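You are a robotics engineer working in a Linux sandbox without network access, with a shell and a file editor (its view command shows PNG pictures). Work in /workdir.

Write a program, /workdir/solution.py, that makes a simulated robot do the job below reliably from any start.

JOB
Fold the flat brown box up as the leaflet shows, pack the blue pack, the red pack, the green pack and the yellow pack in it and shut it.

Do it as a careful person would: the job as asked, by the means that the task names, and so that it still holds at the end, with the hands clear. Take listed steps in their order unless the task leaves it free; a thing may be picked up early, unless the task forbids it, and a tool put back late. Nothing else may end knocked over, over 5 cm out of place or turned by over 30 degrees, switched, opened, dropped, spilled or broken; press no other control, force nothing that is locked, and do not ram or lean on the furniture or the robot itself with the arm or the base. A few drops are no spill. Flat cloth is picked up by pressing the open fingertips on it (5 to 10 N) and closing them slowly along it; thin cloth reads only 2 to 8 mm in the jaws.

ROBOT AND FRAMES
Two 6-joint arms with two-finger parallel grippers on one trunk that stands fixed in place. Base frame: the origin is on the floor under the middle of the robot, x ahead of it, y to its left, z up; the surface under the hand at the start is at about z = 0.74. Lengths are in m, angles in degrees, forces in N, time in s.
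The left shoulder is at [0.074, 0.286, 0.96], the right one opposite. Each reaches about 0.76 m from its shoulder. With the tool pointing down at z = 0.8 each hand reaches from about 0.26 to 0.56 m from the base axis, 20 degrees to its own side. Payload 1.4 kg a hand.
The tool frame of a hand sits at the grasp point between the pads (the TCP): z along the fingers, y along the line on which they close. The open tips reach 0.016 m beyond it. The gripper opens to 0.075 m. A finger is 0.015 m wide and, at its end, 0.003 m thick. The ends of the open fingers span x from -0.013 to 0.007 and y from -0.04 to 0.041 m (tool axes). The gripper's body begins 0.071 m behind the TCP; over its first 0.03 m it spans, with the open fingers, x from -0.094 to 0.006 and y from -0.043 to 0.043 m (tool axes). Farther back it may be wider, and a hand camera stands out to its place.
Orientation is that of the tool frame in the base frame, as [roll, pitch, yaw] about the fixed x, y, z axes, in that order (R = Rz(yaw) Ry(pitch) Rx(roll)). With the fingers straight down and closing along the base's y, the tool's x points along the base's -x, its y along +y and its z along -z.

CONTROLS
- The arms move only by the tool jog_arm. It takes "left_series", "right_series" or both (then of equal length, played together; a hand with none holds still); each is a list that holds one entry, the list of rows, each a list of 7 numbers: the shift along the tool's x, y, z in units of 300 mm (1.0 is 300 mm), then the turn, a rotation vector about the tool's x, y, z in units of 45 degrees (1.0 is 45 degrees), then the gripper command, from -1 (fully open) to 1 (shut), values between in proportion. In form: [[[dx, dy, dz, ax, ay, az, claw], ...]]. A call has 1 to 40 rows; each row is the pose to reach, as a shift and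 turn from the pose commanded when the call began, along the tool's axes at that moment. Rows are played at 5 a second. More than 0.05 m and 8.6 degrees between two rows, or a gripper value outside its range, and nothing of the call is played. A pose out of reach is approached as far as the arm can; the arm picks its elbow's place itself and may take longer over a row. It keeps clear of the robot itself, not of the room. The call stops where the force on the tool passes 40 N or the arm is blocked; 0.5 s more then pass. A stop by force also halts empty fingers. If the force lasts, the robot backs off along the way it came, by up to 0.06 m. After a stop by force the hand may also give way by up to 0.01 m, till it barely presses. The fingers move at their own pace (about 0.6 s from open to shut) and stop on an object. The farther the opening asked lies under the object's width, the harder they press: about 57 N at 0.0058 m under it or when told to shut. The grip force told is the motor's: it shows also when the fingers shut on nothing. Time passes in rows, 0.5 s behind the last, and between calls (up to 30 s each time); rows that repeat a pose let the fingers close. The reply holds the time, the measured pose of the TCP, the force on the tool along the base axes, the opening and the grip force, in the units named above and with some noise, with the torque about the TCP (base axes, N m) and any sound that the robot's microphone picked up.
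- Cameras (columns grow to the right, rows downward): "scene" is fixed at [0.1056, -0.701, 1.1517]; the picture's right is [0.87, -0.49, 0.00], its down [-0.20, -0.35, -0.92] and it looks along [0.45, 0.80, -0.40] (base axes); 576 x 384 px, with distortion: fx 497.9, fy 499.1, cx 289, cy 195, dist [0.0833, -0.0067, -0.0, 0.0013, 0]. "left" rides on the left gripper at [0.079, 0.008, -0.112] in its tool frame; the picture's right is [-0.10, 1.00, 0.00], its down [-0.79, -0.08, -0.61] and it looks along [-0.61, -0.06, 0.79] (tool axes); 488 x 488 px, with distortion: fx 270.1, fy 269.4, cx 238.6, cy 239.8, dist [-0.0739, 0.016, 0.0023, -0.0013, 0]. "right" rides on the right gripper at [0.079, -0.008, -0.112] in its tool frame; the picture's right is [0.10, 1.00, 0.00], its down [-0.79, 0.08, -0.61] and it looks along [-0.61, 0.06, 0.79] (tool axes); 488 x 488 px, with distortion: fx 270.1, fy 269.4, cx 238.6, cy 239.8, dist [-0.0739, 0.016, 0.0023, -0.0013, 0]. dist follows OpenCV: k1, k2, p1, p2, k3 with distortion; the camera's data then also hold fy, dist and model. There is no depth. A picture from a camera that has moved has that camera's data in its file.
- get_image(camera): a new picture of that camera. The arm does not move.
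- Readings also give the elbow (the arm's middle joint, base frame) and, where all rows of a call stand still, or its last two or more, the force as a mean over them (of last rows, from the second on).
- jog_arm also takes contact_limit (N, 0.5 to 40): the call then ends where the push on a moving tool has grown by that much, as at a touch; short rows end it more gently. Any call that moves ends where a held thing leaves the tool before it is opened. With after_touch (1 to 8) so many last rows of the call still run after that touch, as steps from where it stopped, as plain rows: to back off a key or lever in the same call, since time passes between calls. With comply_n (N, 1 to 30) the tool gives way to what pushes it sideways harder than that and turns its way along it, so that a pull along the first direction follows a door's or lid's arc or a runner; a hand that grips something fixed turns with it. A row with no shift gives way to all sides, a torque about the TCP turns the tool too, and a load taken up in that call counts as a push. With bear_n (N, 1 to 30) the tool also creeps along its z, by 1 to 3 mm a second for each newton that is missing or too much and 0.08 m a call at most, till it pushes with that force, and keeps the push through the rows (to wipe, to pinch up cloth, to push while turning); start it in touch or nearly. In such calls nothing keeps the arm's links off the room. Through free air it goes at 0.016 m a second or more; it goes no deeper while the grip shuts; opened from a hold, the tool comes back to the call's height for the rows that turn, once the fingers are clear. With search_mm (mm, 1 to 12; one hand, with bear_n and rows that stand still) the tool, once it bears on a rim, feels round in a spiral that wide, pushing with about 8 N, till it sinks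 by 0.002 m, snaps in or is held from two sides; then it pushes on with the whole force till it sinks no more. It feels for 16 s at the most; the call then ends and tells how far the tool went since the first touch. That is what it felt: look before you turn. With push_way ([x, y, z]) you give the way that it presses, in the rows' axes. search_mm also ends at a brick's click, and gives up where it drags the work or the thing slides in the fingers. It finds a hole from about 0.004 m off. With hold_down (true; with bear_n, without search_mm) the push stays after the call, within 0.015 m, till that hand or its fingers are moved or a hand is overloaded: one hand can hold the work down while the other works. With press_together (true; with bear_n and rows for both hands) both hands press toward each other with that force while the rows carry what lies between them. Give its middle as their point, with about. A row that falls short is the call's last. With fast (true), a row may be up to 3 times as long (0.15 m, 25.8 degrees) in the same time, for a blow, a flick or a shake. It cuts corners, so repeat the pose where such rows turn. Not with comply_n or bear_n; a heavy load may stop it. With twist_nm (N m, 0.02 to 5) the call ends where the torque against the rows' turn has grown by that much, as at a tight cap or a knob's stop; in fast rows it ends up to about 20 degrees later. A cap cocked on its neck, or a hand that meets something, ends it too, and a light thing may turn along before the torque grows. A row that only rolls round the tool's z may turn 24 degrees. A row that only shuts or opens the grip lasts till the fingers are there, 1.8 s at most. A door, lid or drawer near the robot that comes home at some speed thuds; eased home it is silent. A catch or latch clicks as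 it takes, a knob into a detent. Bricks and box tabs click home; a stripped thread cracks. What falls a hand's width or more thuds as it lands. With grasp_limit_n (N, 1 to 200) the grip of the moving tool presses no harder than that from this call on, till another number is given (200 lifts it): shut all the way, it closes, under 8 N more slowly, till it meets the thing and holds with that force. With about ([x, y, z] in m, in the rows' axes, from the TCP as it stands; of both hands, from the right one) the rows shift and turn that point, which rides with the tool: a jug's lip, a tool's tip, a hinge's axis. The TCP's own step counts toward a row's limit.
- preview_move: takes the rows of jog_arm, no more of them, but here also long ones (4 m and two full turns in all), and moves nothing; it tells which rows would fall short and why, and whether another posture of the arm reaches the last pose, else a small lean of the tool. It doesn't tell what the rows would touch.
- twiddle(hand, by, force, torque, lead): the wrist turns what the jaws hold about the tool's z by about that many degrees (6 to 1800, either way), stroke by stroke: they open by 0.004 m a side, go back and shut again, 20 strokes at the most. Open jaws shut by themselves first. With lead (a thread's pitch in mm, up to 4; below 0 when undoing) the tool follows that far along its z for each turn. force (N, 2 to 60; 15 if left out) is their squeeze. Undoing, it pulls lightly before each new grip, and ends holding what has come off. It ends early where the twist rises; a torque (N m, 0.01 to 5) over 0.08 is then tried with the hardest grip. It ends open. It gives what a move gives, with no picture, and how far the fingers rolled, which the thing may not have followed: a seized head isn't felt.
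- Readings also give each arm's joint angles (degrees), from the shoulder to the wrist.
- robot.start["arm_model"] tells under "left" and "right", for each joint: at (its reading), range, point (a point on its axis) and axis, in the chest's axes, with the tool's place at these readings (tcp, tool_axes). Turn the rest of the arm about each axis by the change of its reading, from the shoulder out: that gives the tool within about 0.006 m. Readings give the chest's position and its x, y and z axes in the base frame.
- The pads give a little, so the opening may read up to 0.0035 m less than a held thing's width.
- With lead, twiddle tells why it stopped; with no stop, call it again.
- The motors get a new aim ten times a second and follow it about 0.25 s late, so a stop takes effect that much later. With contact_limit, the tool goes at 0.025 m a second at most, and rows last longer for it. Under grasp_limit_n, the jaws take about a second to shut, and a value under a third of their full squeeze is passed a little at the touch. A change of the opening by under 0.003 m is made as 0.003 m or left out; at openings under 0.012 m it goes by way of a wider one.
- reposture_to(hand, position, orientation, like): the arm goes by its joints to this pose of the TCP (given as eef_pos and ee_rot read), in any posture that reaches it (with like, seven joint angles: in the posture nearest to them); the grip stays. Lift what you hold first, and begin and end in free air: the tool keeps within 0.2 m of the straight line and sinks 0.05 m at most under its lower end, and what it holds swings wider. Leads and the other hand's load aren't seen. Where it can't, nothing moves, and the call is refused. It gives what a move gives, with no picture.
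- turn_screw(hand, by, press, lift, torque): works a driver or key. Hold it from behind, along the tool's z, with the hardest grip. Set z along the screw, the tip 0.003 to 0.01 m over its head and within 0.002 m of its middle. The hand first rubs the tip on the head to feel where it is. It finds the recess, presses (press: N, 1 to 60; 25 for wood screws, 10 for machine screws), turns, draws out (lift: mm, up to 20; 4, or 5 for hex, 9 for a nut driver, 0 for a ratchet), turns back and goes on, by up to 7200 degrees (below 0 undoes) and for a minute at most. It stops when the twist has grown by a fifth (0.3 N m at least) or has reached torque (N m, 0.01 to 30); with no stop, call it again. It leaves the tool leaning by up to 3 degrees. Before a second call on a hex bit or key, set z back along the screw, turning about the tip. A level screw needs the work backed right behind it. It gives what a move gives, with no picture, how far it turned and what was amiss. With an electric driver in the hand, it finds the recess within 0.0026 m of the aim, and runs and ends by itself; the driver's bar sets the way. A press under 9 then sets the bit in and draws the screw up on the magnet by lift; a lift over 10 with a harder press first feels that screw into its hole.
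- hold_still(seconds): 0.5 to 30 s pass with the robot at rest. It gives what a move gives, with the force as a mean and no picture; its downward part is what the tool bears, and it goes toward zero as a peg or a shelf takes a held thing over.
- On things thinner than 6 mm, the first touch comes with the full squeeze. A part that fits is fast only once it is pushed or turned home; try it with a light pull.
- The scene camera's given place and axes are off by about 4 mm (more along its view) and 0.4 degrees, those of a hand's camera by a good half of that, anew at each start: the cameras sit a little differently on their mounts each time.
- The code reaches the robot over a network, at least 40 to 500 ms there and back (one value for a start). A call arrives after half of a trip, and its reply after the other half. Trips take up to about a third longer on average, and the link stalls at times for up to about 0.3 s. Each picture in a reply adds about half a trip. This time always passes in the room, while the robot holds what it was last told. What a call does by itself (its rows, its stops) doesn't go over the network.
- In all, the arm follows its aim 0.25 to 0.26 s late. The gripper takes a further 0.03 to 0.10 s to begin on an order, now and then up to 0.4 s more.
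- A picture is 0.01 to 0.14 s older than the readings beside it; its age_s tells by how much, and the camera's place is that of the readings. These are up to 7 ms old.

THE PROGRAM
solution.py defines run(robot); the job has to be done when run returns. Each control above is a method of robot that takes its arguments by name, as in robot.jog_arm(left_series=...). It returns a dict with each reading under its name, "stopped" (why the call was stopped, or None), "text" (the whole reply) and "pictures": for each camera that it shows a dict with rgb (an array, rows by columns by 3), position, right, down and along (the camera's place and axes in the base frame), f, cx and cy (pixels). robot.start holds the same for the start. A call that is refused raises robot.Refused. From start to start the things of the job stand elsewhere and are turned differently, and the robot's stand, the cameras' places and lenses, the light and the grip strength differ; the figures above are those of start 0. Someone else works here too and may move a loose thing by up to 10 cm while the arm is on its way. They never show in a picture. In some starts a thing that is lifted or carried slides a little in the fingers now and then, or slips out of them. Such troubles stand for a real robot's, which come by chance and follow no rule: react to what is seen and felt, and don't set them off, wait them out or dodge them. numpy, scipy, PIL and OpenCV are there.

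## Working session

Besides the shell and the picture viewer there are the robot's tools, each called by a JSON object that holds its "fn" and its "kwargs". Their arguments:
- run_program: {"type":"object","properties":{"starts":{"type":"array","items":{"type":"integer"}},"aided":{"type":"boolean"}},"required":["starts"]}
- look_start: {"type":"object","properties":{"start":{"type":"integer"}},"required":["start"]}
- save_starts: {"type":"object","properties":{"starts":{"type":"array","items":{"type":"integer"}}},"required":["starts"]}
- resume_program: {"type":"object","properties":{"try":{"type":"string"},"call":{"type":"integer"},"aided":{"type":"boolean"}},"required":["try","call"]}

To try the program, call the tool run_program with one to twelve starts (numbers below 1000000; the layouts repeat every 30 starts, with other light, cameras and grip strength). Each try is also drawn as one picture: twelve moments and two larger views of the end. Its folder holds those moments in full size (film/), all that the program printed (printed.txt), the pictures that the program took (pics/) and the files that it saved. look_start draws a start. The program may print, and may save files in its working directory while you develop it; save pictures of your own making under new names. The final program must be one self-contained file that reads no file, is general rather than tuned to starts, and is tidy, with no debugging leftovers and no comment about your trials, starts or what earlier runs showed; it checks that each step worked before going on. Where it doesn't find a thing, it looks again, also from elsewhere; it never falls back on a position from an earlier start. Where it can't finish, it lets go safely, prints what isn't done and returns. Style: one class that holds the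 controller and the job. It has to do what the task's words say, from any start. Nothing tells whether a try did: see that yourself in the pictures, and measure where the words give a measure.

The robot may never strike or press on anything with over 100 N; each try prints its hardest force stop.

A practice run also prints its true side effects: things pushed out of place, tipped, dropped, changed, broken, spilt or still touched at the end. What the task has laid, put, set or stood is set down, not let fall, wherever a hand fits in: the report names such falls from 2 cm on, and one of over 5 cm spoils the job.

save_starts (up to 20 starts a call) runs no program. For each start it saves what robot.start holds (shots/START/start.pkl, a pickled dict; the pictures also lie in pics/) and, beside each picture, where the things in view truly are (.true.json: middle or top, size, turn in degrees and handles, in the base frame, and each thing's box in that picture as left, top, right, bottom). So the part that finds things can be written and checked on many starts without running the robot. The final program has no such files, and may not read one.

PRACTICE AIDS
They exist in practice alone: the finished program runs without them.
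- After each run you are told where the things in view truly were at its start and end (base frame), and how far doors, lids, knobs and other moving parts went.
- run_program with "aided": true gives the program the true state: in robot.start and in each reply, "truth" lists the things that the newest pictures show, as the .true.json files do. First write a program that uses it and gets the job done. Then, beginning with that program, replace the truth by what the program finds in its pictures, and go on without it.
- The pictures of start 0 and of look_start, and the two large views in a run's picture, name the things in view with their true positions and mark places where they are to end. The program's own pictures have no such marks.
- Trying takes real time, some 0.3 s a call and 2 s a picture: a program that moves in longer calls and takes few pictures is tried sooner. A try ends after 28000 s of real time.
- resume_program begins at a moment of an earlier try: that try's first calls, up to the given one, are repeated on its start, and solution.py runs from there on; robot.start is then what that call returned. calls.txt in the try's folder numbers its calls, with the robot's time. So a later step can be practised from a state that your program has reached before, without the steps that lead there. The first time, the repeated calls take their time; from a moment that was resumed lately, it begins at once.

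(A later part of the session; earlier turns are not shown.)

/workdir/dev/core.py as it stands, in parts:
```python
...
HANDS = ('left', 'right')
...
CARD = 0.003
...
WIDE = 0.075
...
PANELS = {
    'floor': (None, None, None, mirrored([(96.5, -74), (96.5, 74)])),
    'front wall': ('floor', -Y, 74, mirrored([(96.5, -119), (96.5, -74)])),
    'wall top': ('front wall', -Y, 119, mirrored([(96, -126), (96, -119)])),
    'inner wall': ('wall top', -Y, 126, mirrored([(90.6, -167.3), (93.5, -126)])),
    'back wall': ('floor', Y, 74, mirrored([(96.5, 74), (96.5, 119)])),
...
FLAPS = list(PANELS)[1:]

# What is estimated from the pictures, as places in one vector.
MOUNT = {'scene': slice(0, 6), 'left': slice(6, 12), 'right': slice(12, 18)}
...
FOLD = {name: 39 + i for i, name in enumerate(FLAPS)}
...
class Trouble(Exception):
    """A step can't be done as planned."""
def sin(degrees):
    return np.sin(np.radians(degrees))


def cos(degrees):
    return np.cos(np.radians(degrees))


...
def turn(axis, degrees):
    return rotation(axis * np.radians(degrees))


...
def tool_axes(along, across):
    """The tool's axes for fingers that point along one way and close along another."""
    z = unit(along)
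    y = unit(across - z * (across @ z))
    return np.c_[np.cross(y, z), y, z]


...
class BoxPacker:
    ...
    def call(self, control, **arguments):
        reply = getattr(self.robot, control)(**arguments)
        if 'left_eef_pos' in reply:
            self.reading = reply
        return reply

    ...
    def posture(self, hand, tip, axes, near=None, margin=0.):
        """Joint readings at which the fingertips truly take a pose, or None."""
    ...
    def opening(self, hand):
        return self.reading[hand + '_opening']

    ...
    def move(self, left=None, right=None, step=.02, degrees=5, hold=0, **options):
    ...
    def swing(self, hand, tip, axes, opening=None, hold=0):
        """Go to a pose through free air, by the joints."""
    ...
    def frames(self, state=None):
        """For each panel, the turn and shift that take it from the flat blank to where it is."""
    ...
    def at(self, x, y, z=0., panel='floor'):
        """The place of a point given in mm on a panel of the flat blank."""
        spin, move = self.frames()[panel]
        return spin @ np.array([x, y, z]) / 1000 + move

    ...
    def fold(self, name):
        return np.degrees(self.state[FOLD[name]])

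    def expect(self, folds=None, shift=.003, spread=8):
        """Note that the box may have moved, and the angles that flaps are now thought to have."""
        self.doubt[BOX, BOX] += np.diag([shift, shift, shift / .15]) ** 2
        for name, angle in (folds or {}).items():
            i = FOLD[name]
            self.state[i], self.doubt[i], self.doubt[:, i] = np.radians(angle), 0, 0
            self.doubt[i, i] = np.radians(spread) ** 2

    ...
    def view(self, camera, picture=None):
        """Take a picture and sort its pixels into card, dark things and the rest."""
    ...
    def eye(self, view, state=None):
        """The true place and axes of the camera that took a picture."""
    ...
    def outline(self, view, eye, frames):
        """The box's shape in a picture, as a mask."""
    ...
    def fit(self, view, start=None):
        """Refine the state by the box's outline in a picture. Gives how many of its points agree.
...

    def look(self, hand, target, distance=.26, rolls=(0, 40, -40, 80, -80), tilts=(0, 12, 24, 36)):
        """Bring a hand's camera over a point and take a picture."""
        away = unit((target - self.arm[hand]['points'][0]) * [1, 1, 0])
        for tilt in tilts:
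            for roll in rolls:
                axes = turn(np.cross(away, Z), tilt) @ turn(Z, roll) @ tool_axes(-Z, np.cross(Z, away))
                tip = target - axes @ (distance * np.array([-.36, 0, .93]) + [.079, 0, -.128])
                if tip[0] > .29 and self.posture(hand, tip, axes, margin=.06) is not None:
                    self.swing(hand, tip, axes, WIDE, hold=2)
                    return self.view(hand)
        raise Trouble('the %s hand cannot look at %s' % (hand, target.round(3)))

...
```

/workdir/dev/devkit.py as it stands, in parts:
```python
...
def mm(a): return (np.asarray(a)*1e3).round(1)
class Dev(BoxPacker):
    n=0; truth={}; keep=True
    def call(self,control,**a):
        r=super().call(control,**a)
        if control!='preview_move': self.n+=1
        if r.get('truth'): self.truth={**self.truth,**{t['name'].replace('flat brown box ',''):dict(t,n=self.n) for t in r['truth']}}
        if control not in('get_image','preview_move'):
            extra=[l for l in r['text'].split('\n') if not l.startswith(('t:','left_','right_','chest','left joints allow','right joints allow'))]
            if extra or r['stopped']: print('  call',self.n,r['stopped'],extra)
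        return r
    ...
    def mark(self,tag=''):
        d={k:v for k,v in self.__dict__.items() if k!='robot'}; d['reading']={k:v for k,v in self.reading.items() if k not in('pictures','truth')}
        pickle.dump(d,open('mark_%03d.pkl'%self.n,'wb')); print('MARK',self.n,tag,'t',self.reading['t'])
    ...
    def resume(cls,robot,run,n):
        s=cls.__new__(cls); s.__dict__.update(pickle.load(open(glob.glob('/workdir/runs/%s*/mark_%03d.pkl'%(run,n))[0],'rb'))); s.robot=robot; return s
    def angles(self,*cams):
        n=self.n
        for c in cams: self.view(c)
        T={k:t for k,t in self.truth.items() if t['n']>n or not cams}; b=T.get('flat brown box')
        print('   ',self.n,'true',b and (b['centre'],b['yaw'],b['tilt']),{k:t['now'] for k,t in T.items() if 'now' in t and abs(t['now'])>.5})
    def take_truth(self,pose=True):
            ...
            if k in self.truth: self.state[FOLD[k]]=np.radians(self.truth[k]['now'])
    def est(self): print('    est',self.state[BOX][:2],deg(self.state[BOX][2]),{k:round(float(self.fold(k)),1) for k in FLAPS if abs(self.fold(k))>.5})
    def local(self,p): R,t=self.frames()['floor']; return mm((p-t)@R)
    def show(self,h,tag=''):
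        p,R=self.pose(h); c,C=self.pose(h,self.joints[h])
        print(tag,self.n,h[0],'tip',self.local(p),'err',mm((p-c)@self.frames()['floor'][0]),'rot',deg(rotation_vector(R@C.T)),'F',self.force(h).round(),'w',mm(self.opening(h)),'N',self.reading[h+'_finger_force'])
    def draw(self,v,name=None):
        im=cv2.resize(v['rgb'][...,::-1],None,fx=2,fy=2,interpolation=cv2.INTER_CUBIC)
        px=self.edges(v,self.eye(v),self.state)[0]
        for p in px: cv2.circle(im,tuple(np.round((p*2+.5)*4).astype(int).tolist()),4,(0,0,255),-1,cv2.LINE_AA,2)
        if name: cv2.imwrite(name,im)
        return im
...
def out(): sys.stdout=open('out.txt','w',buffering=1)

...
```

```bash
cd /workdir && cat runs/030_start14/solution.py && cat runs/030_start14/out.txt | cut -c1-220; ls -la runs/025_start2/calls.txt runs/025_start9/calls.txt runs/025_start2/solution.py runs/025_start9/solution.py --time-style=full-iso
```

```text
import sys; sys.path.insert(0,'/workdir/dev')
from devkit import *
def run(robot):
    out(); b=Dev.resume(robot,'028',18)
    h='left'; name='left side'; L=.0448; u=b.way(-X); k=-1; O=b.at(-96.5,-10)
    def W(a,t,w,lift,opening,press,at=1,pull=0):
        c=cos(t)*u+sin(t)*Z; inner=O-a*u+Z*(CARD+lift); F=-press*Z-pull*u
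        return (inner+c*w/2,tool_axes(sin(t)*u-cos(t)*Z,k*c),opening,np.r_[F,np.cross(-c*w/2*at,F)])
    if b.posture(h,*W(.02,0,.07,0,0,0)[:2],margin=.2) is None: k=1
    b.swing(h,*W(.02,-3,.075,.06,0,0)[:2],WIDE)
    def down(a): return [W(a,-3,WIDE,z,WIDE,0) for z in (.008,.006,.004,.002,0)]+[W(a,-3,WIDE,0,WIDE,30,0)]
    def see():
        b.expect({name:b.truth[name]['now']+5},spread=10); print('fit',b.fit(b.view(h)),b.fit(b.view('scene'))); b.angles(); b.est()
    for i in range(4):
        a=.024; w=lambda t: .066-t*.0002
        b.move(left=down(a)+[W(a,-3,w(0),0,0,30,.5)]*5+[W(a,t,w(t),0,0,30,1,min(4,t/3)) for t in (4,8,12,16,20,24)],hold=10,grasp_limit_n=16)
        b.show(h,'top'); b.angles(h); top=b.truth[name]['now']; W0=b.opening(h)
        b.move(left=[W(a,20,.05,0,.05,25),W(a,10,.065,0,.065,20),W(a,0,WIDE,0,WIDE,10),W(a,0,WIDE,0,WIDE,0),W(a,0,WIDE,.05,WIDE,0)],grasp_limit_n=200,hold=1); b.view(h); see(); b.mark('pinch %d'%i); O=b.at(-96.5,-10); u=b.way(-X)
        if top>100: break
    a=.051
    b.move(left=[W(a,0,WIDE,.05,WIDE,0)]+down(a)+[W(a,25,WIDE,0,WIDE,30)]); b.angles(h)
    b.move(left=[W(a,25,w,0,w,30,1,3) for w in np.arange(.07,.021,-.006)],hold=2,grasp_limit_n=22); b.show(h,'closed'); b.angles(h)
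    b.move(left=[W(a,5,.022,0,.022,30,-.5)],hold=2); b.show(h,'flat'); b.angles(h); b.mark('flat')
    b.call('hold_still',seconds=5); b.angles(h)
    b.move(left=[W(a,20,.022,0,.022,25)]+[W(a,20,w,0,w,20) for w in (.035,.05,.065)]+[W(a,0,WIDE,0,WIDE,10),W(a,0,WIDE,0,WIDE,0),W(a,0,WIDE,.06,WIDE,0)],grasp_limit_n=200,hold=1); b.view(h); see(); b.mark('done')
    for t in (10,30): b.call('hold_still',seconds=t); b.angles(h)
top 20 l tip [-109.3   -8.    14.1] err [-8.8  2.  -1.3] rot [ 0.6  2.8 -0. ] F [-6.  1. 29.] w 53.0 N 10.9
    21 true ([0.404, 0.094, 0.741], -2.0, 0) {'left side': 38.3}
fit 0.7162162162162162 0.9723502304147466
    25 true ([0.406, 0.094, 0.742], -2.0, 0) {'left side': 17.3}
    est [0.404 0.094] -1.6 {'left side': 14.1}
MARK 25 pinch 0 t 44.9
top 26 l tip [-109.7  -10.2   12.3] err [-9.3 -0.2 -3.2] rot [0.3 3.  0.1] F [-5.  1. 30.] w 45.4 N 10.6
    27 true ([0.404, 0.094, 0.741], -2.0, 0) {'left side': 54.2}
fit 0.9090909090909091 0.9593908629441624
    31 true ([0.407, 0.094, 0.742], -1.0, 0) {'left side': 27.6}
    est [0.4042 0.0953] -1.3 {'left side': 25.8}
MARK 31 pinch 1 t 57.1
top 32 l tip [-87.4  -9.4   4.8] err [ 13.    0.6 -10.7] rot [-0.6 -1.9 -0.8] F [-3.  1. 28.] w 14.4 N 8.1
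    33 true ([0.405, 0.094, 0.741], -2.0, 0) {'left side': 118.6}
fit 0.9824561403508771 0.946524064171123
    37 true ([0.407, 0.094, 0.742], -1.0, 0) {'left side': 58.4}
    est [0.4045 0.0948] -1.2 {'left side': 59.5}
MARK 37 pinch 2 t 69.3
    39 true ([0.407, 0.094, 0.741], -1.0, 0) {'left side': 76.2}
closed 40 l tip [-63.9  -8.3   7.3] err [-8.4  1.7 -0.3] rot [0.5 2.3 0. ] F [-4. -0. 30.] w 23.2 N 7.2
    41 true ([0.407, 0.094, 0.741], -1.0, 0) {'left side': 145.6, 'left front ear': -19.0, 'left back ear': -19.0}
flat 42 l tip [-77.6  -6.2   5.4] err [-21.2   3.8   1.5] rot [-0.2  4.3  0.5] F [ 1. -1. 29.] w 22.8 N 6.9
    43 true ([0.407, 0.094, 0.741], -1.0, 0) {'left side': 139.4, 'left front ear': -12.0, 'left back ear': -12.3}
MARK 43 flat t 80.0
    45 true ([0.407, 0.094, 0.741], -1.0, 0) {'left side': 139.4, 'left front ear': -10.8, 'left back ear': -11.1}
fit 0.6923076923076923 0.9742268041237113
    49 true ([0.41, 0.094, 0.742], -1.0, 0) {'left side': 80.0, 'left front ear': -6.6, 'left back ear': -6.7}
    est [0.4068 0.0958] -0.9 {'left side': 77.1}
MARK 49 done t 90.2
    51 true ([0.41, 0.094, 0.742], -1.0, 0) {'left side': 80.0, 'left front ear': -6.6, 'left back ear': -6.7}
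    53 true ([0.41, 0.094, 0.742], -1.0, 0) {'left side': 80.0, 'left front ear': -6.6, 'left back ear': -6.7}
-rw-r--r-- 1 agent agent   66 1970-01-01 00:00:00.000000000 +0000 runs/025_start2/calls.txt
-rw-r--r-- 1 agent agent 1311 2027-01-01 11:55:44.130599361 +0000 runs/025_start2/solution.py
-rw-r--r-- 1 agent agent   66 1970-01-01 00:00:00.000000000 +0000 runs/025_start9/calls.txt
-rw-r--r-- 1 agent agent 1311 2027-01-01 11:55:43.974654180 +0000 runs/025_start9/solution.py
```

```bash
cd /workdir && python3 - <<'E'
s=open('dev/core.py').read()
s=s.replace('''    def look(self, hand, target''','''    def overlap(self, view, state):
        """How well the box's shape covers the card in a picture."""
        mask = self.outline(view, self.eye(view, state), self.frames(state))
        return (mask * (view['card'] - .5) * (1 - view['dark'])).sum()

    def measure(self, views, names=(), shift=.006, span=(-10, 110)):
        """Find the box and the angles of the named flaps anew. Gives how well the pictures agree."""
        self.expect({name: self.fold(name) for name in names}, shift, 8)
        prior, doubt = self.state.copy(), self.doubt.copy()
        for _ in range(2):
            for name in names:
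                trials = np.tile(self.state, (25, 1))
                trials[:, FOLD[name]] = np.radians(np.linspace(*span, 25))
                self.state = max(trials, key=lambda trial: sum(self.overlap(view, trial) for view in views))
                prior[FOLD[name]] = self.state[FOLD[name]]
            start, self.state, self.doubt = self.state, prior.copy(), doubt.copy()
            shares = [self.fit(view, start if view is views[0] else None) for view in views]
        return shares

    def look(self, hand, target''')
s+='''
    # ---------------------------------------------------------------- creasing a flap that lies flat

    def straddle(self, site, inside, tilt, width=WIDE, lift=0., opening=None, press=0., share=1., pull=0.):
        """A waypoint for a hand that stands across a crease.

        Its inner fingertip is on the panel, inside from the crease, and bears the press (with
        share 1; both tips alike with 0). The outer tip is width away, raised by the tilt.
        """
        crease, outward, flip, lean = site
        across = cos(tilt) * outward + sin(tilt) * Z
        axes = turn(across, lean) @ tool_axes(sin(tilt) * outward - cos(tilt) * Z, flip * across)
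        inner = crease - inside * outward + Z * (CARD + lift + .005 * abs(sin(lean)))
        force = -press * Z - pull * outward
        return (inner + across * width / 2, axes, width if opening is None else opening,
                np.r_[force, np.cross(-across * width / 2 * share, force)])

    def site(self, hand, name):
        """Where and how a hand can stand across a flap's crease, and how far it can tilt there."""
        _, way, crease, _ = PANELS[name]
        for tilt in (36, 30, 24):
            for lean in (0, 10, -10, 20, -20):
                for place in SPOTS[name]:
                    for flip in (1, -1):
                        spot = way * crease + np.abs(np.cross(way, Z)) * place
                        site = self.at(*spot), self.way(way), flip, lean
                        ways = [self.straddle(site, .02, -3, lift=.06), self.straddle(site, .02, tilt)]
                        if all(self.posture(hand, *way[:2], margin=.12) is not None for way in ways):
                            return site, tilt
        raise Trouble('the %s hand does not reach the %s' % (hand, name))

    def land(self, hand, site, inside, height, press):
        """Set the open hand down across a crease; gives the waypoints that end the way."""
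        self.move(**{hand: [self.straddle(site, inside, -3, lift=lift) for lift in (height, height - .005, .01)]})
        return [self.straddle(site, inside, -3, lift=lift) for lift in (.006, .004, .002, 0)] + [
            self.straddle(site, inside, -3, press=press, share=0)]

    def pinch(self, hand, name, squeeze=16, press=29, pull=3):
        """Press the fingers on a flap's edge and on the panel inside it, and tilt the edge up."""
        site, most = self.site(hand, name)
        reach, rise = LENGTH[name] * cos(self.fold(name)), LENGTH[name] * sin(self.fold(name))
        inside = .068 - reach
        ways = self.land(hand, site, inside, rise + .025, press)
        ways += [self.straddle(site, inside, -3, .066, 0, .04, press, .5)] * 4
        ways += [self.straddle(site, inside, tilt, .066 - tilt * .0003, 0, 0, press, 1, min(pull, tilt / 2))
                 for tilt in np.linspace(3, most, 7)]
        self.move(**{hand: ways}, hold=5, degrees=7, grasp_limit_n=squeeze)
        self.note(hand, 'top')
        width = self.opening(hand)
        self.move(**{hand: [self.straddle(site, inside, most, width, 0, WIDE, press - 4)] * 3 + [
            self.straddle(site, inside, most / 2, press=10), self.straddle(site, inside, 5),
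            self.straddle(site, inside, 0, lift=.06)]}, hold=1)

    def flatten(self, hand, name, press=27):
        """Fold a raised flap right over, so that it stays upright when let go."""
        site, _ = self.site(hand, name)
        inside = min(.069 - LENGTH[name] * cos(self.fold(name)), LENGTH[name] + .008)
        last = inside - .026
        ways = self.land(hand, site, inside, .06, press)
        ways += [self.straddle(site, inside, 24, width, press=press, pull=3) for width in np.linspace(WIDE, last, 11)]
        self.move(**{hand: ways}, hold=2, grasp_limit_n=25)
        self.note(hand, 'closed')
        for tilt in (16, 8, 2):
            self.move(**{hand: self.straddle(site, inside, tilt, last, press=press, share=.3, pull=4)}, hold=3)
            self.note(hand, 'flat')
        ways = [self.straddle(site, inside, 24, width, press=20) for width in (last, .035, .05, .065, WIDE)]
        self.move(**{hand: ways + [self.straddle(site, inside, 10, press=10), self.straddle(site, inside, 0),
                                   self.straddle(site, inside, 0, lift=.06)]}, hold=1)

    def crease(self, hand, name, goal):
        self.swing(hand, *self.straddle(self.site(hand, name)[0], .024, 0, lift=.07)[:3])
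        flattened = 0
        for _ in range(9):
            if self.fold(name) < 48:
                self.pinch(hand, name)
            else:
                self.flatten(hand, name)
                flattened += 1
            self.measure([self.view(hand), self.view('scene')], [name])
            self.note(hand, 'measured')
            if self.fold(name) > goal or flattened > 1:
                return
        raise Trouble('the %s does not stay up' % name)
'''
s=s.replace('''# What is estimated''','''# For flaps that are creased while they lie flat: their length (m), and places along the crease (mm).
LENGTH = {'lid flap': .0366, 'inner wall': .0413}
SPOTS = {'lid flap': (0, -30, 30), 'inner wall': (0, -15, 15)}
for _side in HANDS:
    LENGTH.update({_side + ' side': .0448, _side + ' lid wing': .0368})
    SPOTS.update({_side + ' side': (0, -25, 25, -50, 50), _side + ' lid wing': (200, 185, 215)})

# What is estimated''')
open('dev/core.py','w').write(s)
s=open('dev/devkit.py').read()
s=s.replace('''    def draw(''','''    def note(self,h,tag):
        if tag=='measured': self.angles(); self.est(); self.mark(); return
        self.show(h,tag)
        if self.spy: self.angles(h)
    def measure(self,*a,**k):
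        r=super().measure(*a,**k); print('   shares',np.round(r,2)); return r
    def site(self,h,name):
        r=super().site(h,name); self.last_site=(self.local(r[0][0]),r[0][2:],r[1]); return r
    def draw(''').replace("n=0; truth={}; keep=True","n=0; truth={}; keep=True; spy=True")
s=s.replace('''    def angles(self,*cams):
        n=self.n
        for c in cams: self.view(c)''','''    def angles(self,*cams):
        n=self.n
        for c in cams: self.call('get_image',camera=c)''')
s=s.replace("print('   ',self.n,'true',b and (b['centre'],b['yaw'],b['tilt']),{k:t['now'] for k,t in T.items() if 'now' in t and abs(t['now'])>.5})","print('   ',self.n,'true',b and (b['centre'],b['yaw'],b['tilt']),' '.join('%s %.0f'%(short(k),t['now']) for k,t in T.items() if 'now' in t and abs(t['now'])>.5))")
s=s.replace("{k:round(float(self.fold(k)),1) for k in FLAPS if abs(self.fold(k))>.5})","' '.join('%s %.0f'%(short(k),self.fold(k)) for k in FLAPS if abs(self.fold(k))>.5))")
s=s.replace("class Dev(","def short(k): return ''.join(w[0] for w in k.split()).upper() if k!='lid' else 'LID'\nclass Dev(")
open('dev/devkit.py','w').write(s)
E
cat > solution.py <<'E'
import sys; sys.path.insert(0,'/workdir/dev')
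from devkit import *
def run(robot):
    out(); b=Dev.resume(robot,'028',18)
    for name,goal in (('left side',72),('right side',72),('right lid wing',84)):
        print('==',name); b.site('left',name); print(b.last_site)
        b.crease('left',name,goal)
E
python3 - <<'E'
import sys; sys.path.insert(0,'/workdir/dev')
from devkit import *
b=Dev.resume(None,'028',18)
for h in HANDS:
  for n in LENGTH:
    t=time.time()
    try: b.site(h,n); print(h,n,b.last_site,round(time.time()-t,2))
    except Trouble as e: print(e,round(time.time()-t,2))
E
```

```text
left lid flap (array([  0., 257.,   0.]), (1, 0), 36) 0.0
left inner wall (array([ -15., -126.,    0.]), (-1, 0), 36) 0.01
left left side (array([-96.5,  -0. ,   0. ]), (-1, 0), 36) 0.0
left left lid wing (array([-92., 200.,   0.]), (1, 0), 36) 0.0
left right side (array([96.5, 25. ,  0. ]), (-1, 0), 36) 0.02
left right lid wing (array([ 92., 200.,   0.]), (1, 0), 36) 0.0
the right hand does not reach the lid flap 0.43
right inner wall (array([ -15., -126.,    0.]), (-1, 20), 36) 0.08
right left side (array([-96.5, -25. ,   0. ]), (1, -20), 36) 0.17
the right hand does not reach the left lid wing 0.42
the right hand does not reach the right side 0.72
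the right hand does not reach the right lid wing 0.46
```

{"fn": "resume_program", "kwargs": {"try": "028_start14", "call": 18, "aided": true}}

```text
start 14: the program ran to its end; ended at 212 s after 99 calls; force stops 0; side effects: none; picture: runs/034_start14/film.png
truly, at the start (base frame, m): flat brown box middle [0.405, 0.094, 0.741], turned -2.0 degrees; blue pack middle [0.277, -0.298, 0.755], turned -61.0 degrees; flat brown box inside top [0.405, 0.095, 0.743], turned -2.0 degrees; red pack middle [0.456, -0.223, 0.754], turned 81.0 degrees; green pack middle [0.317, -0.181, 0.75], turned 179.0 degrees; yellow pack middle [0.385, -0.183, 0.749], turned 22.0 degrees; flat brown box left side middle [0.285, 0.097, 0.741], turned to 0.0 degrees (shut 90.0, open 0.0); flat brown box left front ear middle [0.282, -0.002, 0.741], turned to -0.0 degrees (shut 90.0, open 0.0); flat brown box left back ear middle [0.289, 0.194, 0.741], turned to 0.0 degrees (shut 90.0, open 0.0); flat brown box front wall middle [0.402, -0.003, 0.741], turned to -0.0 degrees (shut 90.0, open 0.0); flat brown box wall top middle [0.401, -0.029, 0.741], turned to -0.0 degrees (shut 90.0, open 0.0); flat brown box inner wall middle [0.4, -0.054, 0.741], turned to 0.0 degrees (shut 90.0, open 0.0); flat brown box back wall middle [0.408, 0.19, 0.741], turned to -0.0 degrees (shut 90.0, open 0.0); flat brown box left lid wing middle [0.302, 0.288, 0.741], turned to 0.0 degrees (shut 90.0, open 0.0); flat brown box right side middle [0.524, 0.09, 0.741], turned to 0.0 degrees (shut 90.0, open 0.0); flat brown box right front ear middle [0.52, -0.009, 0.741], turned to -0.0 degrees (shut 90.0, open 0.0)
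truly, at the end (base frame, m): flat brown box middle [0.375, 0.094, 0.742], turned -8.0 degrees; blue pack middle [0.277, -0.298, 0.755], turned -61.0 degrees; flat brown box inside top [0.375, 0.096, 0.743], turned -8.0 degrees; red pack middle [0.456, -0.223, 0.754], turned 81.0 degrees; green pack middle [0.317, -0.181, 0.75], turned 179.0 degrees; yellow pack middle [0.385, -0.183, 0.749], turned 22.0 degrees; flat brown box right lid wing middle [0.488, 0.272, 0.758], turned to 100.6 degrees (shut 90.0, open 0.0); flat brown box lid middle [0.4, 0.281, 0.741], turned to 0.0 degrees (shut 90.0, open 0.0); flat brown box right back ear middle [0.488, 0.176, 0.764], turned to -1.4 degrees (shut 90.0, open 0.0); flat brown box lid flap middle [0.412, 0.367, 0.742], turned to 0.1 degrees (shut 90.0, open 0.0); flat brown box back wall middle [0.388, 0.19, 0.742], turned to -0.1 degrees (shut 90.0, open 0.0); flat brown box right side middle [0.474, 0.081, 0.764], turned to 79.9 degrees (shut 90.0, open 0.0); flat brown box left lid wing middle [0.292, 0.298, 0.742], turned to 0.0 degrees (shut 90.0, open 0.0); flat brown box left back ear middle [0.287, 0.203, 0.764], turned to -8.2 degrees (shut 90.0, open 0.0); flat brown box left side middle [0.277, 0.107, 0.764], turned to 85.4 degrees (shut 90.0, open 0.0); flat brown box right front ear middle [0.461, -0.018, 0.764], turned to -1.3 degrees (shut 90.0, open 0.0)
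truly, parts that move: flat brown box left side turns from 90 (shut) to 0 (open) degrees: 0 at the start, 0 to 147.4 on the way, 85.4 at the end; flat brown box left front ear turns from 90 (shut) to 0 (open) degrees: -0 at the start, -25.6 to -0 on the way, -8 at the end; flat brown box left back ear turns from 90 (shut) to 0 (open) degrees: 0 at the start, -26 to 0 on the way, -8.2 at the end; flat brown box front wall turns from 90 (shut) to 0 (open) degrees: -0 at the start, -0 to 0.5 on the way, 0.1 at the end; flat brown box wall top turns from 90 (shut) to 0 (open) degrees: -0 at the start, -0 to -0 on the way, -0 at the end; flat brown box inner wall turns from 90 (shut) to 0 (open) degrees: 0 at the start, 0 to 0 on the way, -0 at the end; flat brown box back wall turns from 90 (shut) to 0 (open) degrees: -0 at the start, -0.1 to 0.2 on the way, -0.1 at the end; flat brown box left lid wing turns from 90 (shut) to 0 (open) degrees: 0 at the start, 0 to 0 on the way, 0 at the end
```

```bash
cd /workdir && ./o | cut -c1-200
```

```text
== left side
(array([-96.5,  -0. ,   0. ]), (-1, 0), 36)
top 21 l tip [-102.7   -0.1   17.3] err [-7.1 -0.1 -1.9] rot [0.3 2.6 0.2] F [-5.  1. 29.] w 50.3 N 8.0
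    22 true ([0.406, 0.094, 0.741], -2.0, 0) LS 52
   shares [0.91 0.98]
    25 true ([0.408, 0.094, 0.742], -2.0, 0) LS 27
    est [0.4038 0.0952] -1.5 LS 24
MARK 25  t 44.5
top 27 l tip [-79.9   0.2   5.8] err [ 11.8   0.2 -13.4] rot [-1.  -2.9 -0.8] F [-2.  1. 28.] w 14.8 N 7.0
    28 true ([0.405, 0.094, 0.741], -2.0, 0) LS 136 LFE -2 LBE -1
   shares [0.93 1.  ]
    31 true ([0.405, 0.094, 0.742], -2.0, 0) LS 67 LFE -1 LBE -1
    est [0.4012 0.0962] -1.6 LS 69
MARK 31  t 56.8
closed 33 l tip [-63.    0.3   7.3] err [-7.   0.3 -1.1] rot [ 0.7  1.5 -0.4] F [-6.  0. 27.] w 27.9 N 7.9
    34 true ([0.406, 0.094, 0.741], -2.0, 0) LS 141 LFE -14 LBE -14
flat 35 l tip [-64.    1.1   6.9] err [-7.4  1.1  0.2] rot [-0.6  1.7  0.5] F [-1. -1. 26.] w 27.6 N 5.4
    36 true ([0.406, 0.094, 0.741], -2.0, 0) LS 145 LFE -18 LBE -18
flat 37 l tip [-63.9   1.4   8.9] err [-7.   1.4  4. ] rot [-0.5  1.8  0.4] F [-1. -1. 27.] w 27.2 N 3.8
    38 true ([0.406, 0.094, 0.741], -2.0, 0) LS 146 LFE -22 LBE -22
flat 39 l tip [-64.5   1.3  10. ] err [-7.4  1.3  6.5] rot [-0.4  1.7  0.4] F [-2. -0. 28.] w 27.0 N 2.5
    40 true ([0.406, 0.094, 0.741], -2.0, 0) LS 147 LFE -26 LBE -26
   shares [0.78 0.95]
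    43 true ([0.406, 0.094, 0.742], -2.0, 0) LS 86 LFE -8 LBE -8
    est [0.4016 0.0957] -1.5 LS 84
MARK 43  t 75.4
== right side
(array([96.5, 25. ,  0. ]), (1, 0), 36)
top 46 l tip [94.8 26.9 12.5] err [-0.8  1.9 -6.8] rot [-1.   0.5 -0.4] F [ 7.  1. 22.] w 51.7 N 8.9
    47 true ([0.403, 0.093, 0.741], -2.0, 0) LS 86 RS 51
   shares [0.92 0.96]
    50 true ([0.4, 0.093, 0.742], -2.0, 0) LS 86 LFE -8 LBE -8 RS 25
    est [0.3992 0.0921] -1.7 LS 84 RS 24
MARK 50  t 91.1
top 52 l tip [72.1 29.9  1.5] err [-19.7   4.9 -17.7] rot [ 0.   4.3 -0.4] F [ 4.  0. 24.] w 23.4 N 0.1
    53 true ([0.401, 0.093, 0.741], -2.0, 0) LS 86 LBE -8 RS 123
   shares [0.96 0.93]
    56 true ([0.402, 0.092, 0.742], -2.0, 0) LS 86 LFE -8 LBE -8 RS 64
    est [0.4017 0.0917] -1.6 LS 84 RS 64
MARK 56  t 103.4
closed 58 l tip [55.6 26.1  3.7] err [-2.1  1.1 -4.2] rot [-1.   0.6 -0.2] F [ 5.  0. 24.] w 22.2 N 0.0
    59 true ([0.389, 0.095, 0.741], -5.0, 0) LS 86 LBE -8 RS 25 RBE 1
flat 60 l tip [54.3 26.6 -1.8] err [-3.9  1.6 -8.1] rot [ 0.6  0.9 -0. ] F [ 3. -0. 26.] w 22.4 N 0.1
    61 true ([0.389, 0.095, 0.741], -5.0, 0) LS 86 LBE -8 RS 25 RBE 1
flat 62 l tip [56.5 25.7 -1.5] err [-2.   0.7 -6.2] rot [0.8 0.5 0. ] F [ 3. -0. 26.] w 22.8 N 0.1
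    63 true ([0.389, 0.095, 0.741], -5.0, 0) LS 86 LBE -8 RS 25 RBE 1
flat 64 l tip [58.1 25.1 -1.3] err [-0.5  0.1 -4.7] rot [ 0.9  0.2 -0.1] F [ 3. -1. 27.] w 23.0 N 0.1
    65 true ([0.389, 0.095, 0.741], -5.0, 0) LS 86 LBE -8 RS 25 RBE 1
   shares [0.92 0.92]
    68 true ([0.386, 0.095, 0.742], -5.0, 0) LS 86 LFE -8 LBE -8 RS 30 RBE 1
    est [0.3847 0.0944] -5.2 LS 84 RS 29
MARK 68  t 121.8
top 70 l tip [76.9  2.3  6.3] err [-13.    2.2 -12.9] rot [-0.2  2.7 -0.3] F [ 4. -0. 22.] w 4.6 N 13.1
    71 true ([0.386, 0.095, 0.741], -5.0, 0) LS 86 LBE -8 RS 131 RFE -1 RBE -1
   shares [0.86 0.91]
    74 true ([0.385, 0.094, 0.742], -5.0, 0) LS 86 LFE -8 LBE -8 RS 70 RFE -1 RBE -1
    est [0.3843 0.0944] -5.1 LS 84 RS 70
MARK 74  t 135.0
closed 76 l tip [52.8  2.1  5.3] err [-3.2  2.1 -3.2] rot [-0.5  0.9 -0. ] F [ 5. -0. 24.] w 27.9 N 6.1
    77 true ([0.376, 0.095, 0.741], -7.0, 0) LS 86 LBE -8 RS 137 RFE -6 RBE -6
flat 78 l tip [53.   3.5 -0.4] err [-3.6  3.5 -7.1] rot [1.5 0.2 0.3] F [ 1. -0. 25.] w 27.7 N 4.8
    79 true ([0.376, 0.095, 0.741], -7.0, 0) LS 86 LBE -8 RS 140 RFE -10 RBE -10
flat 80 l tip [59.2  1.7  1.3] err [ 2.3  1.7 -3.6] rot [ 1.5 -1.1  0.3] F [ 1. -0. 25.] w 27.6 N 4.1
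    81 true ([0.376, 0.095, 0.741], -7.0, 0) LS 86 LBE -8 RS 138 RFE -9 RBE -9
flat 82 l tip [63.8  0.3  0.3] err [ 6.7  0.3 -3.1] rot [ 1.2 -1.8 -0.2] F [ 2.  0. 26.] w 27.7 N 5.0
    83 true ([0.376, 0.095, 0.741], -7.0, 0) LS 86 RS 130 RFE -1 RBE -1
   shares [0.7  0.81]
    86 true ([0.373, 0.095, 0.742], -7.0, 0) LS 85 LFE -8 LBE -8 RS 80 RFE -1 RBE -1
    est [0.3805 0.0937] -6.4 LS 84 RS 90
MARK 86  t 153.5
== right lid wing
(array([ 92., 200.,   0.]), (1, 0), 36)
top 89 l tip [ 49.7 200.9  -5. ] err [-33.4   0.9 -24.3] rot [-0.6  6.6  0.3] F [ 7.  0. 19.] w 0.0 N 17.4
    90 true ([0.374, 0.095, 0.742], -7.0, 0) LS 85 LBE -8 RS 80 RFE -1 RBE -1
   shares [0.41 0.84]
    93 true ([0.374, 0.095, 0.742], -7.0, 0) LS 85 LFE -8 LBE -8 RS 80 RFE -1 RBE -1
    est [0.3734 0.0881] -6.8 LS 83 RS 88
MARK 93  t 168.1
top 95 l tip [ 56.1 199.1   0.4] err [-27.   -0.9 -18.8] rot [-0.7  5.7  0.4] F [ 7.  0. 20.] w 19.0 N 0.1
    96 true ([0.373, 0.094, 0.742], -7.0, 0) LS 85 LBE -8 RS 80 RFE -1 RLW 21 RBE -1
   shares [0.35 0.8 ]
    99 true ([0.373, 0.095, 0.742], -7.0, 0) LS 85 LFE -8 LBE -8 RS 80 RFE -1 RLW 21 RBE -1
    est [0.372  0.0883] -6.8 LS 83 RS 87 RLW 11
MARK 99  t 180.8
top 101 l tip [ 60.8 200.    1.2] err [-21.6  -0.  -18. ] rot [-0.4  4.8  0.2] F [ 7.  1. 20.] w 22.2 N 0.1
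    102 true ([0.374, 0.095, 0.742], -8.0, 0) LS 85 LBE -8 RS 80 RFE -1 RLW 134 RBE -1
   shares [0.32 0.84]
    105 true ([0.375, 0.094, 0.742], -8.0, 0) LS 85 LFE -8 LBE -8 RS 80 RFE -1 RLW 70 RBE -1
    est [0.3714 0.0871] -7.4 LS 83 RS 86 RLW 76
MARK 105  t 193.2
closed 107 l tip [ 47.3 199.7   0.6] err [-8.5 -0.3 -6.2] rot [-0.4  1.9  0.4] F [ 5.  0. 22.] w 18.8 N 0.0
    108 true ([0.375, 0.094, 0.742], -8.0, 0) LS 85 LBE -8 RS 80 RLW 163 RBE -1
flat 109 l tip [ 46.5 200.1  -2.2] err [-9.7  0.1 -7.8] rot [0.2 2.4 0.5] F [ 1. -1. 27.] w 18.4 N 0.1
    110 true ([0.375, 0.094, 0.742], -8.0, 0) LS 85 LBE -8 RS 80 RLW 168 RBE -1
flat 111 l tip [ 47.6 199.7  -2.9] err [-8.9 -0.3 -7.2] rot [0.5 2.5 0.6] F [ 1. -1. 27.] w 19.9 N 2.1
    112 true ([0.375, 0.094, 0.742], -8.0, 0) LS 85 LBE -8 RS 80 RLW 172 RBE -1
flat 113 l tip [ 48.3 199.6  -1.7] err [-8.2 -0.4 -5. ] rot [0.5 1.8 0.5] F [ 1. -1. 27.] w 19.8 N 1.2
    114 true ([0.375, 0.094, 0.742], -8.0, 0) LS 85 LBE -8 RS 80 RLW 172 RBE -1
   shares [0.35 0.82]
    117 true ([0.375, 0.094, 0.742], -8.0, 0) LS 85 LFE -8 LBE -8 RS 80 RFE -1 RLW 101 RBE -1
    est [0.3713 0.0869] -7.5 LS 83 RS 85 RLW 105
MARK 117  t 211.5
```

```bash
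cd /workdir && cat >> dev/devkit.py <<'E'

def load_view(b,path):
    d=pickle.load(open(path,'rb')); v=d['view']; keep=b.keep; b.keep=False
    w=BoxPacker.view(b,'scene',v); w.update(v); b.keep=keep
    return w,d
def sheet(ims,cols=2,name='/workdir/v/a.png',scale=1):
    ims=[cv2.resize(i,None,fx=scale,fy=scale,interpolation=cv2.INTER_AREA) for i in ims]
    h=max(i.shape[0] for i in ims); w=max(i.shape[1] for i in ims)
    M=np.zeros((h*((len(ims)+cols-1)//cols),w*min(cols,len(ims)),3),'u1')
    for k,i in enumerate(ims): M[k//cols*h:k//cols*h+i.shape[0],k%cols*w:k%cols*w+i.shape[1]]=i
    cv2.imwrite(name,M)
E
cat > /tmp/a.py <<'E'
import sys; sys.path.insert(0,'/workdir/dev')
from devkit import *
ims=[]
for n in (86,93):
    b=Dev.resume(None,'034',n)
    for f in sorted(glob.glob('/workdir/runs/034*/view_%03d_*'%(n-1))+glob.glob('/workdir/runs/034*/view_%03d_*'%(n))):
        v,d=load_view(b,f); im=b.draw(v)
        if v['camera']=='scene': im=im[200:560,300:900]; im=cv2.resize(im,None,fx=1.6,fy=1.6)
        ims.append(im)
    print(b.state[:39].round(4))
print(Dev.resume(None,'028',18).state[:39].round(4))
sheet(ims,2,scale=.75)
E
python3 /tmp/a.py
```

```text
[ 0.0017 -0.0039  0.0059 -0.0012  0.0086 -0.0076  0.0008 -0.0017 -0.0021 -0.0023 -0.0065 -0.0037  0.0041  0.0009 -0.0033 -0.0068  0.0059  0.0033  0.0043  0.0019  0.0109 -0.0155 -0.0036 -0.0565
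 -0.005   0.0211 -0.0019 -0.0653 -0.001   0.0353  0.0014 -0.0007  0.0029 -0.0137 -0.0011  0.0017  0.3805  0.0937 -0.1118]
[ 0.0017 -0.0027  0.0073 -0.0005  0.0085 -0.0077  0.0009 -0.0017 -0.0022 -0.0022 -0.0068 -0.0041  0.0041  0.0009 -0.0033 -0.0068  0.0059  0.0033  0.005   0.0027  0.0106 -0.0159 -0.0031 -0.0561
 -0.0052  0.0211 -0.0019 -0.0653 -0.001   0.0353  0.0013 -0.0006  0.0031 -0.0138 -0.001   0.0017  0.3734  0.0881 -0.1191]
[ 0.0022 -0.0057  0.002  -0.0027  0.0083 -0.006  -0.0004 -0.0022 -0.0032 -0.0045 -0.0034 -0.0006  0.0041  0.0009 -0.0033 -0.0068  0.0059  0.0033  0.0076  0.0048  0.0241 -0.0321 -0.009  -0.053
 -0.0049  0.0211 -0.0019 -0.0653 -0.001   0.0353  0.003   0.0015  0.0065 -0.0141 -0.0013  0.0017  0.4033  0.0921 -0.0303]
```

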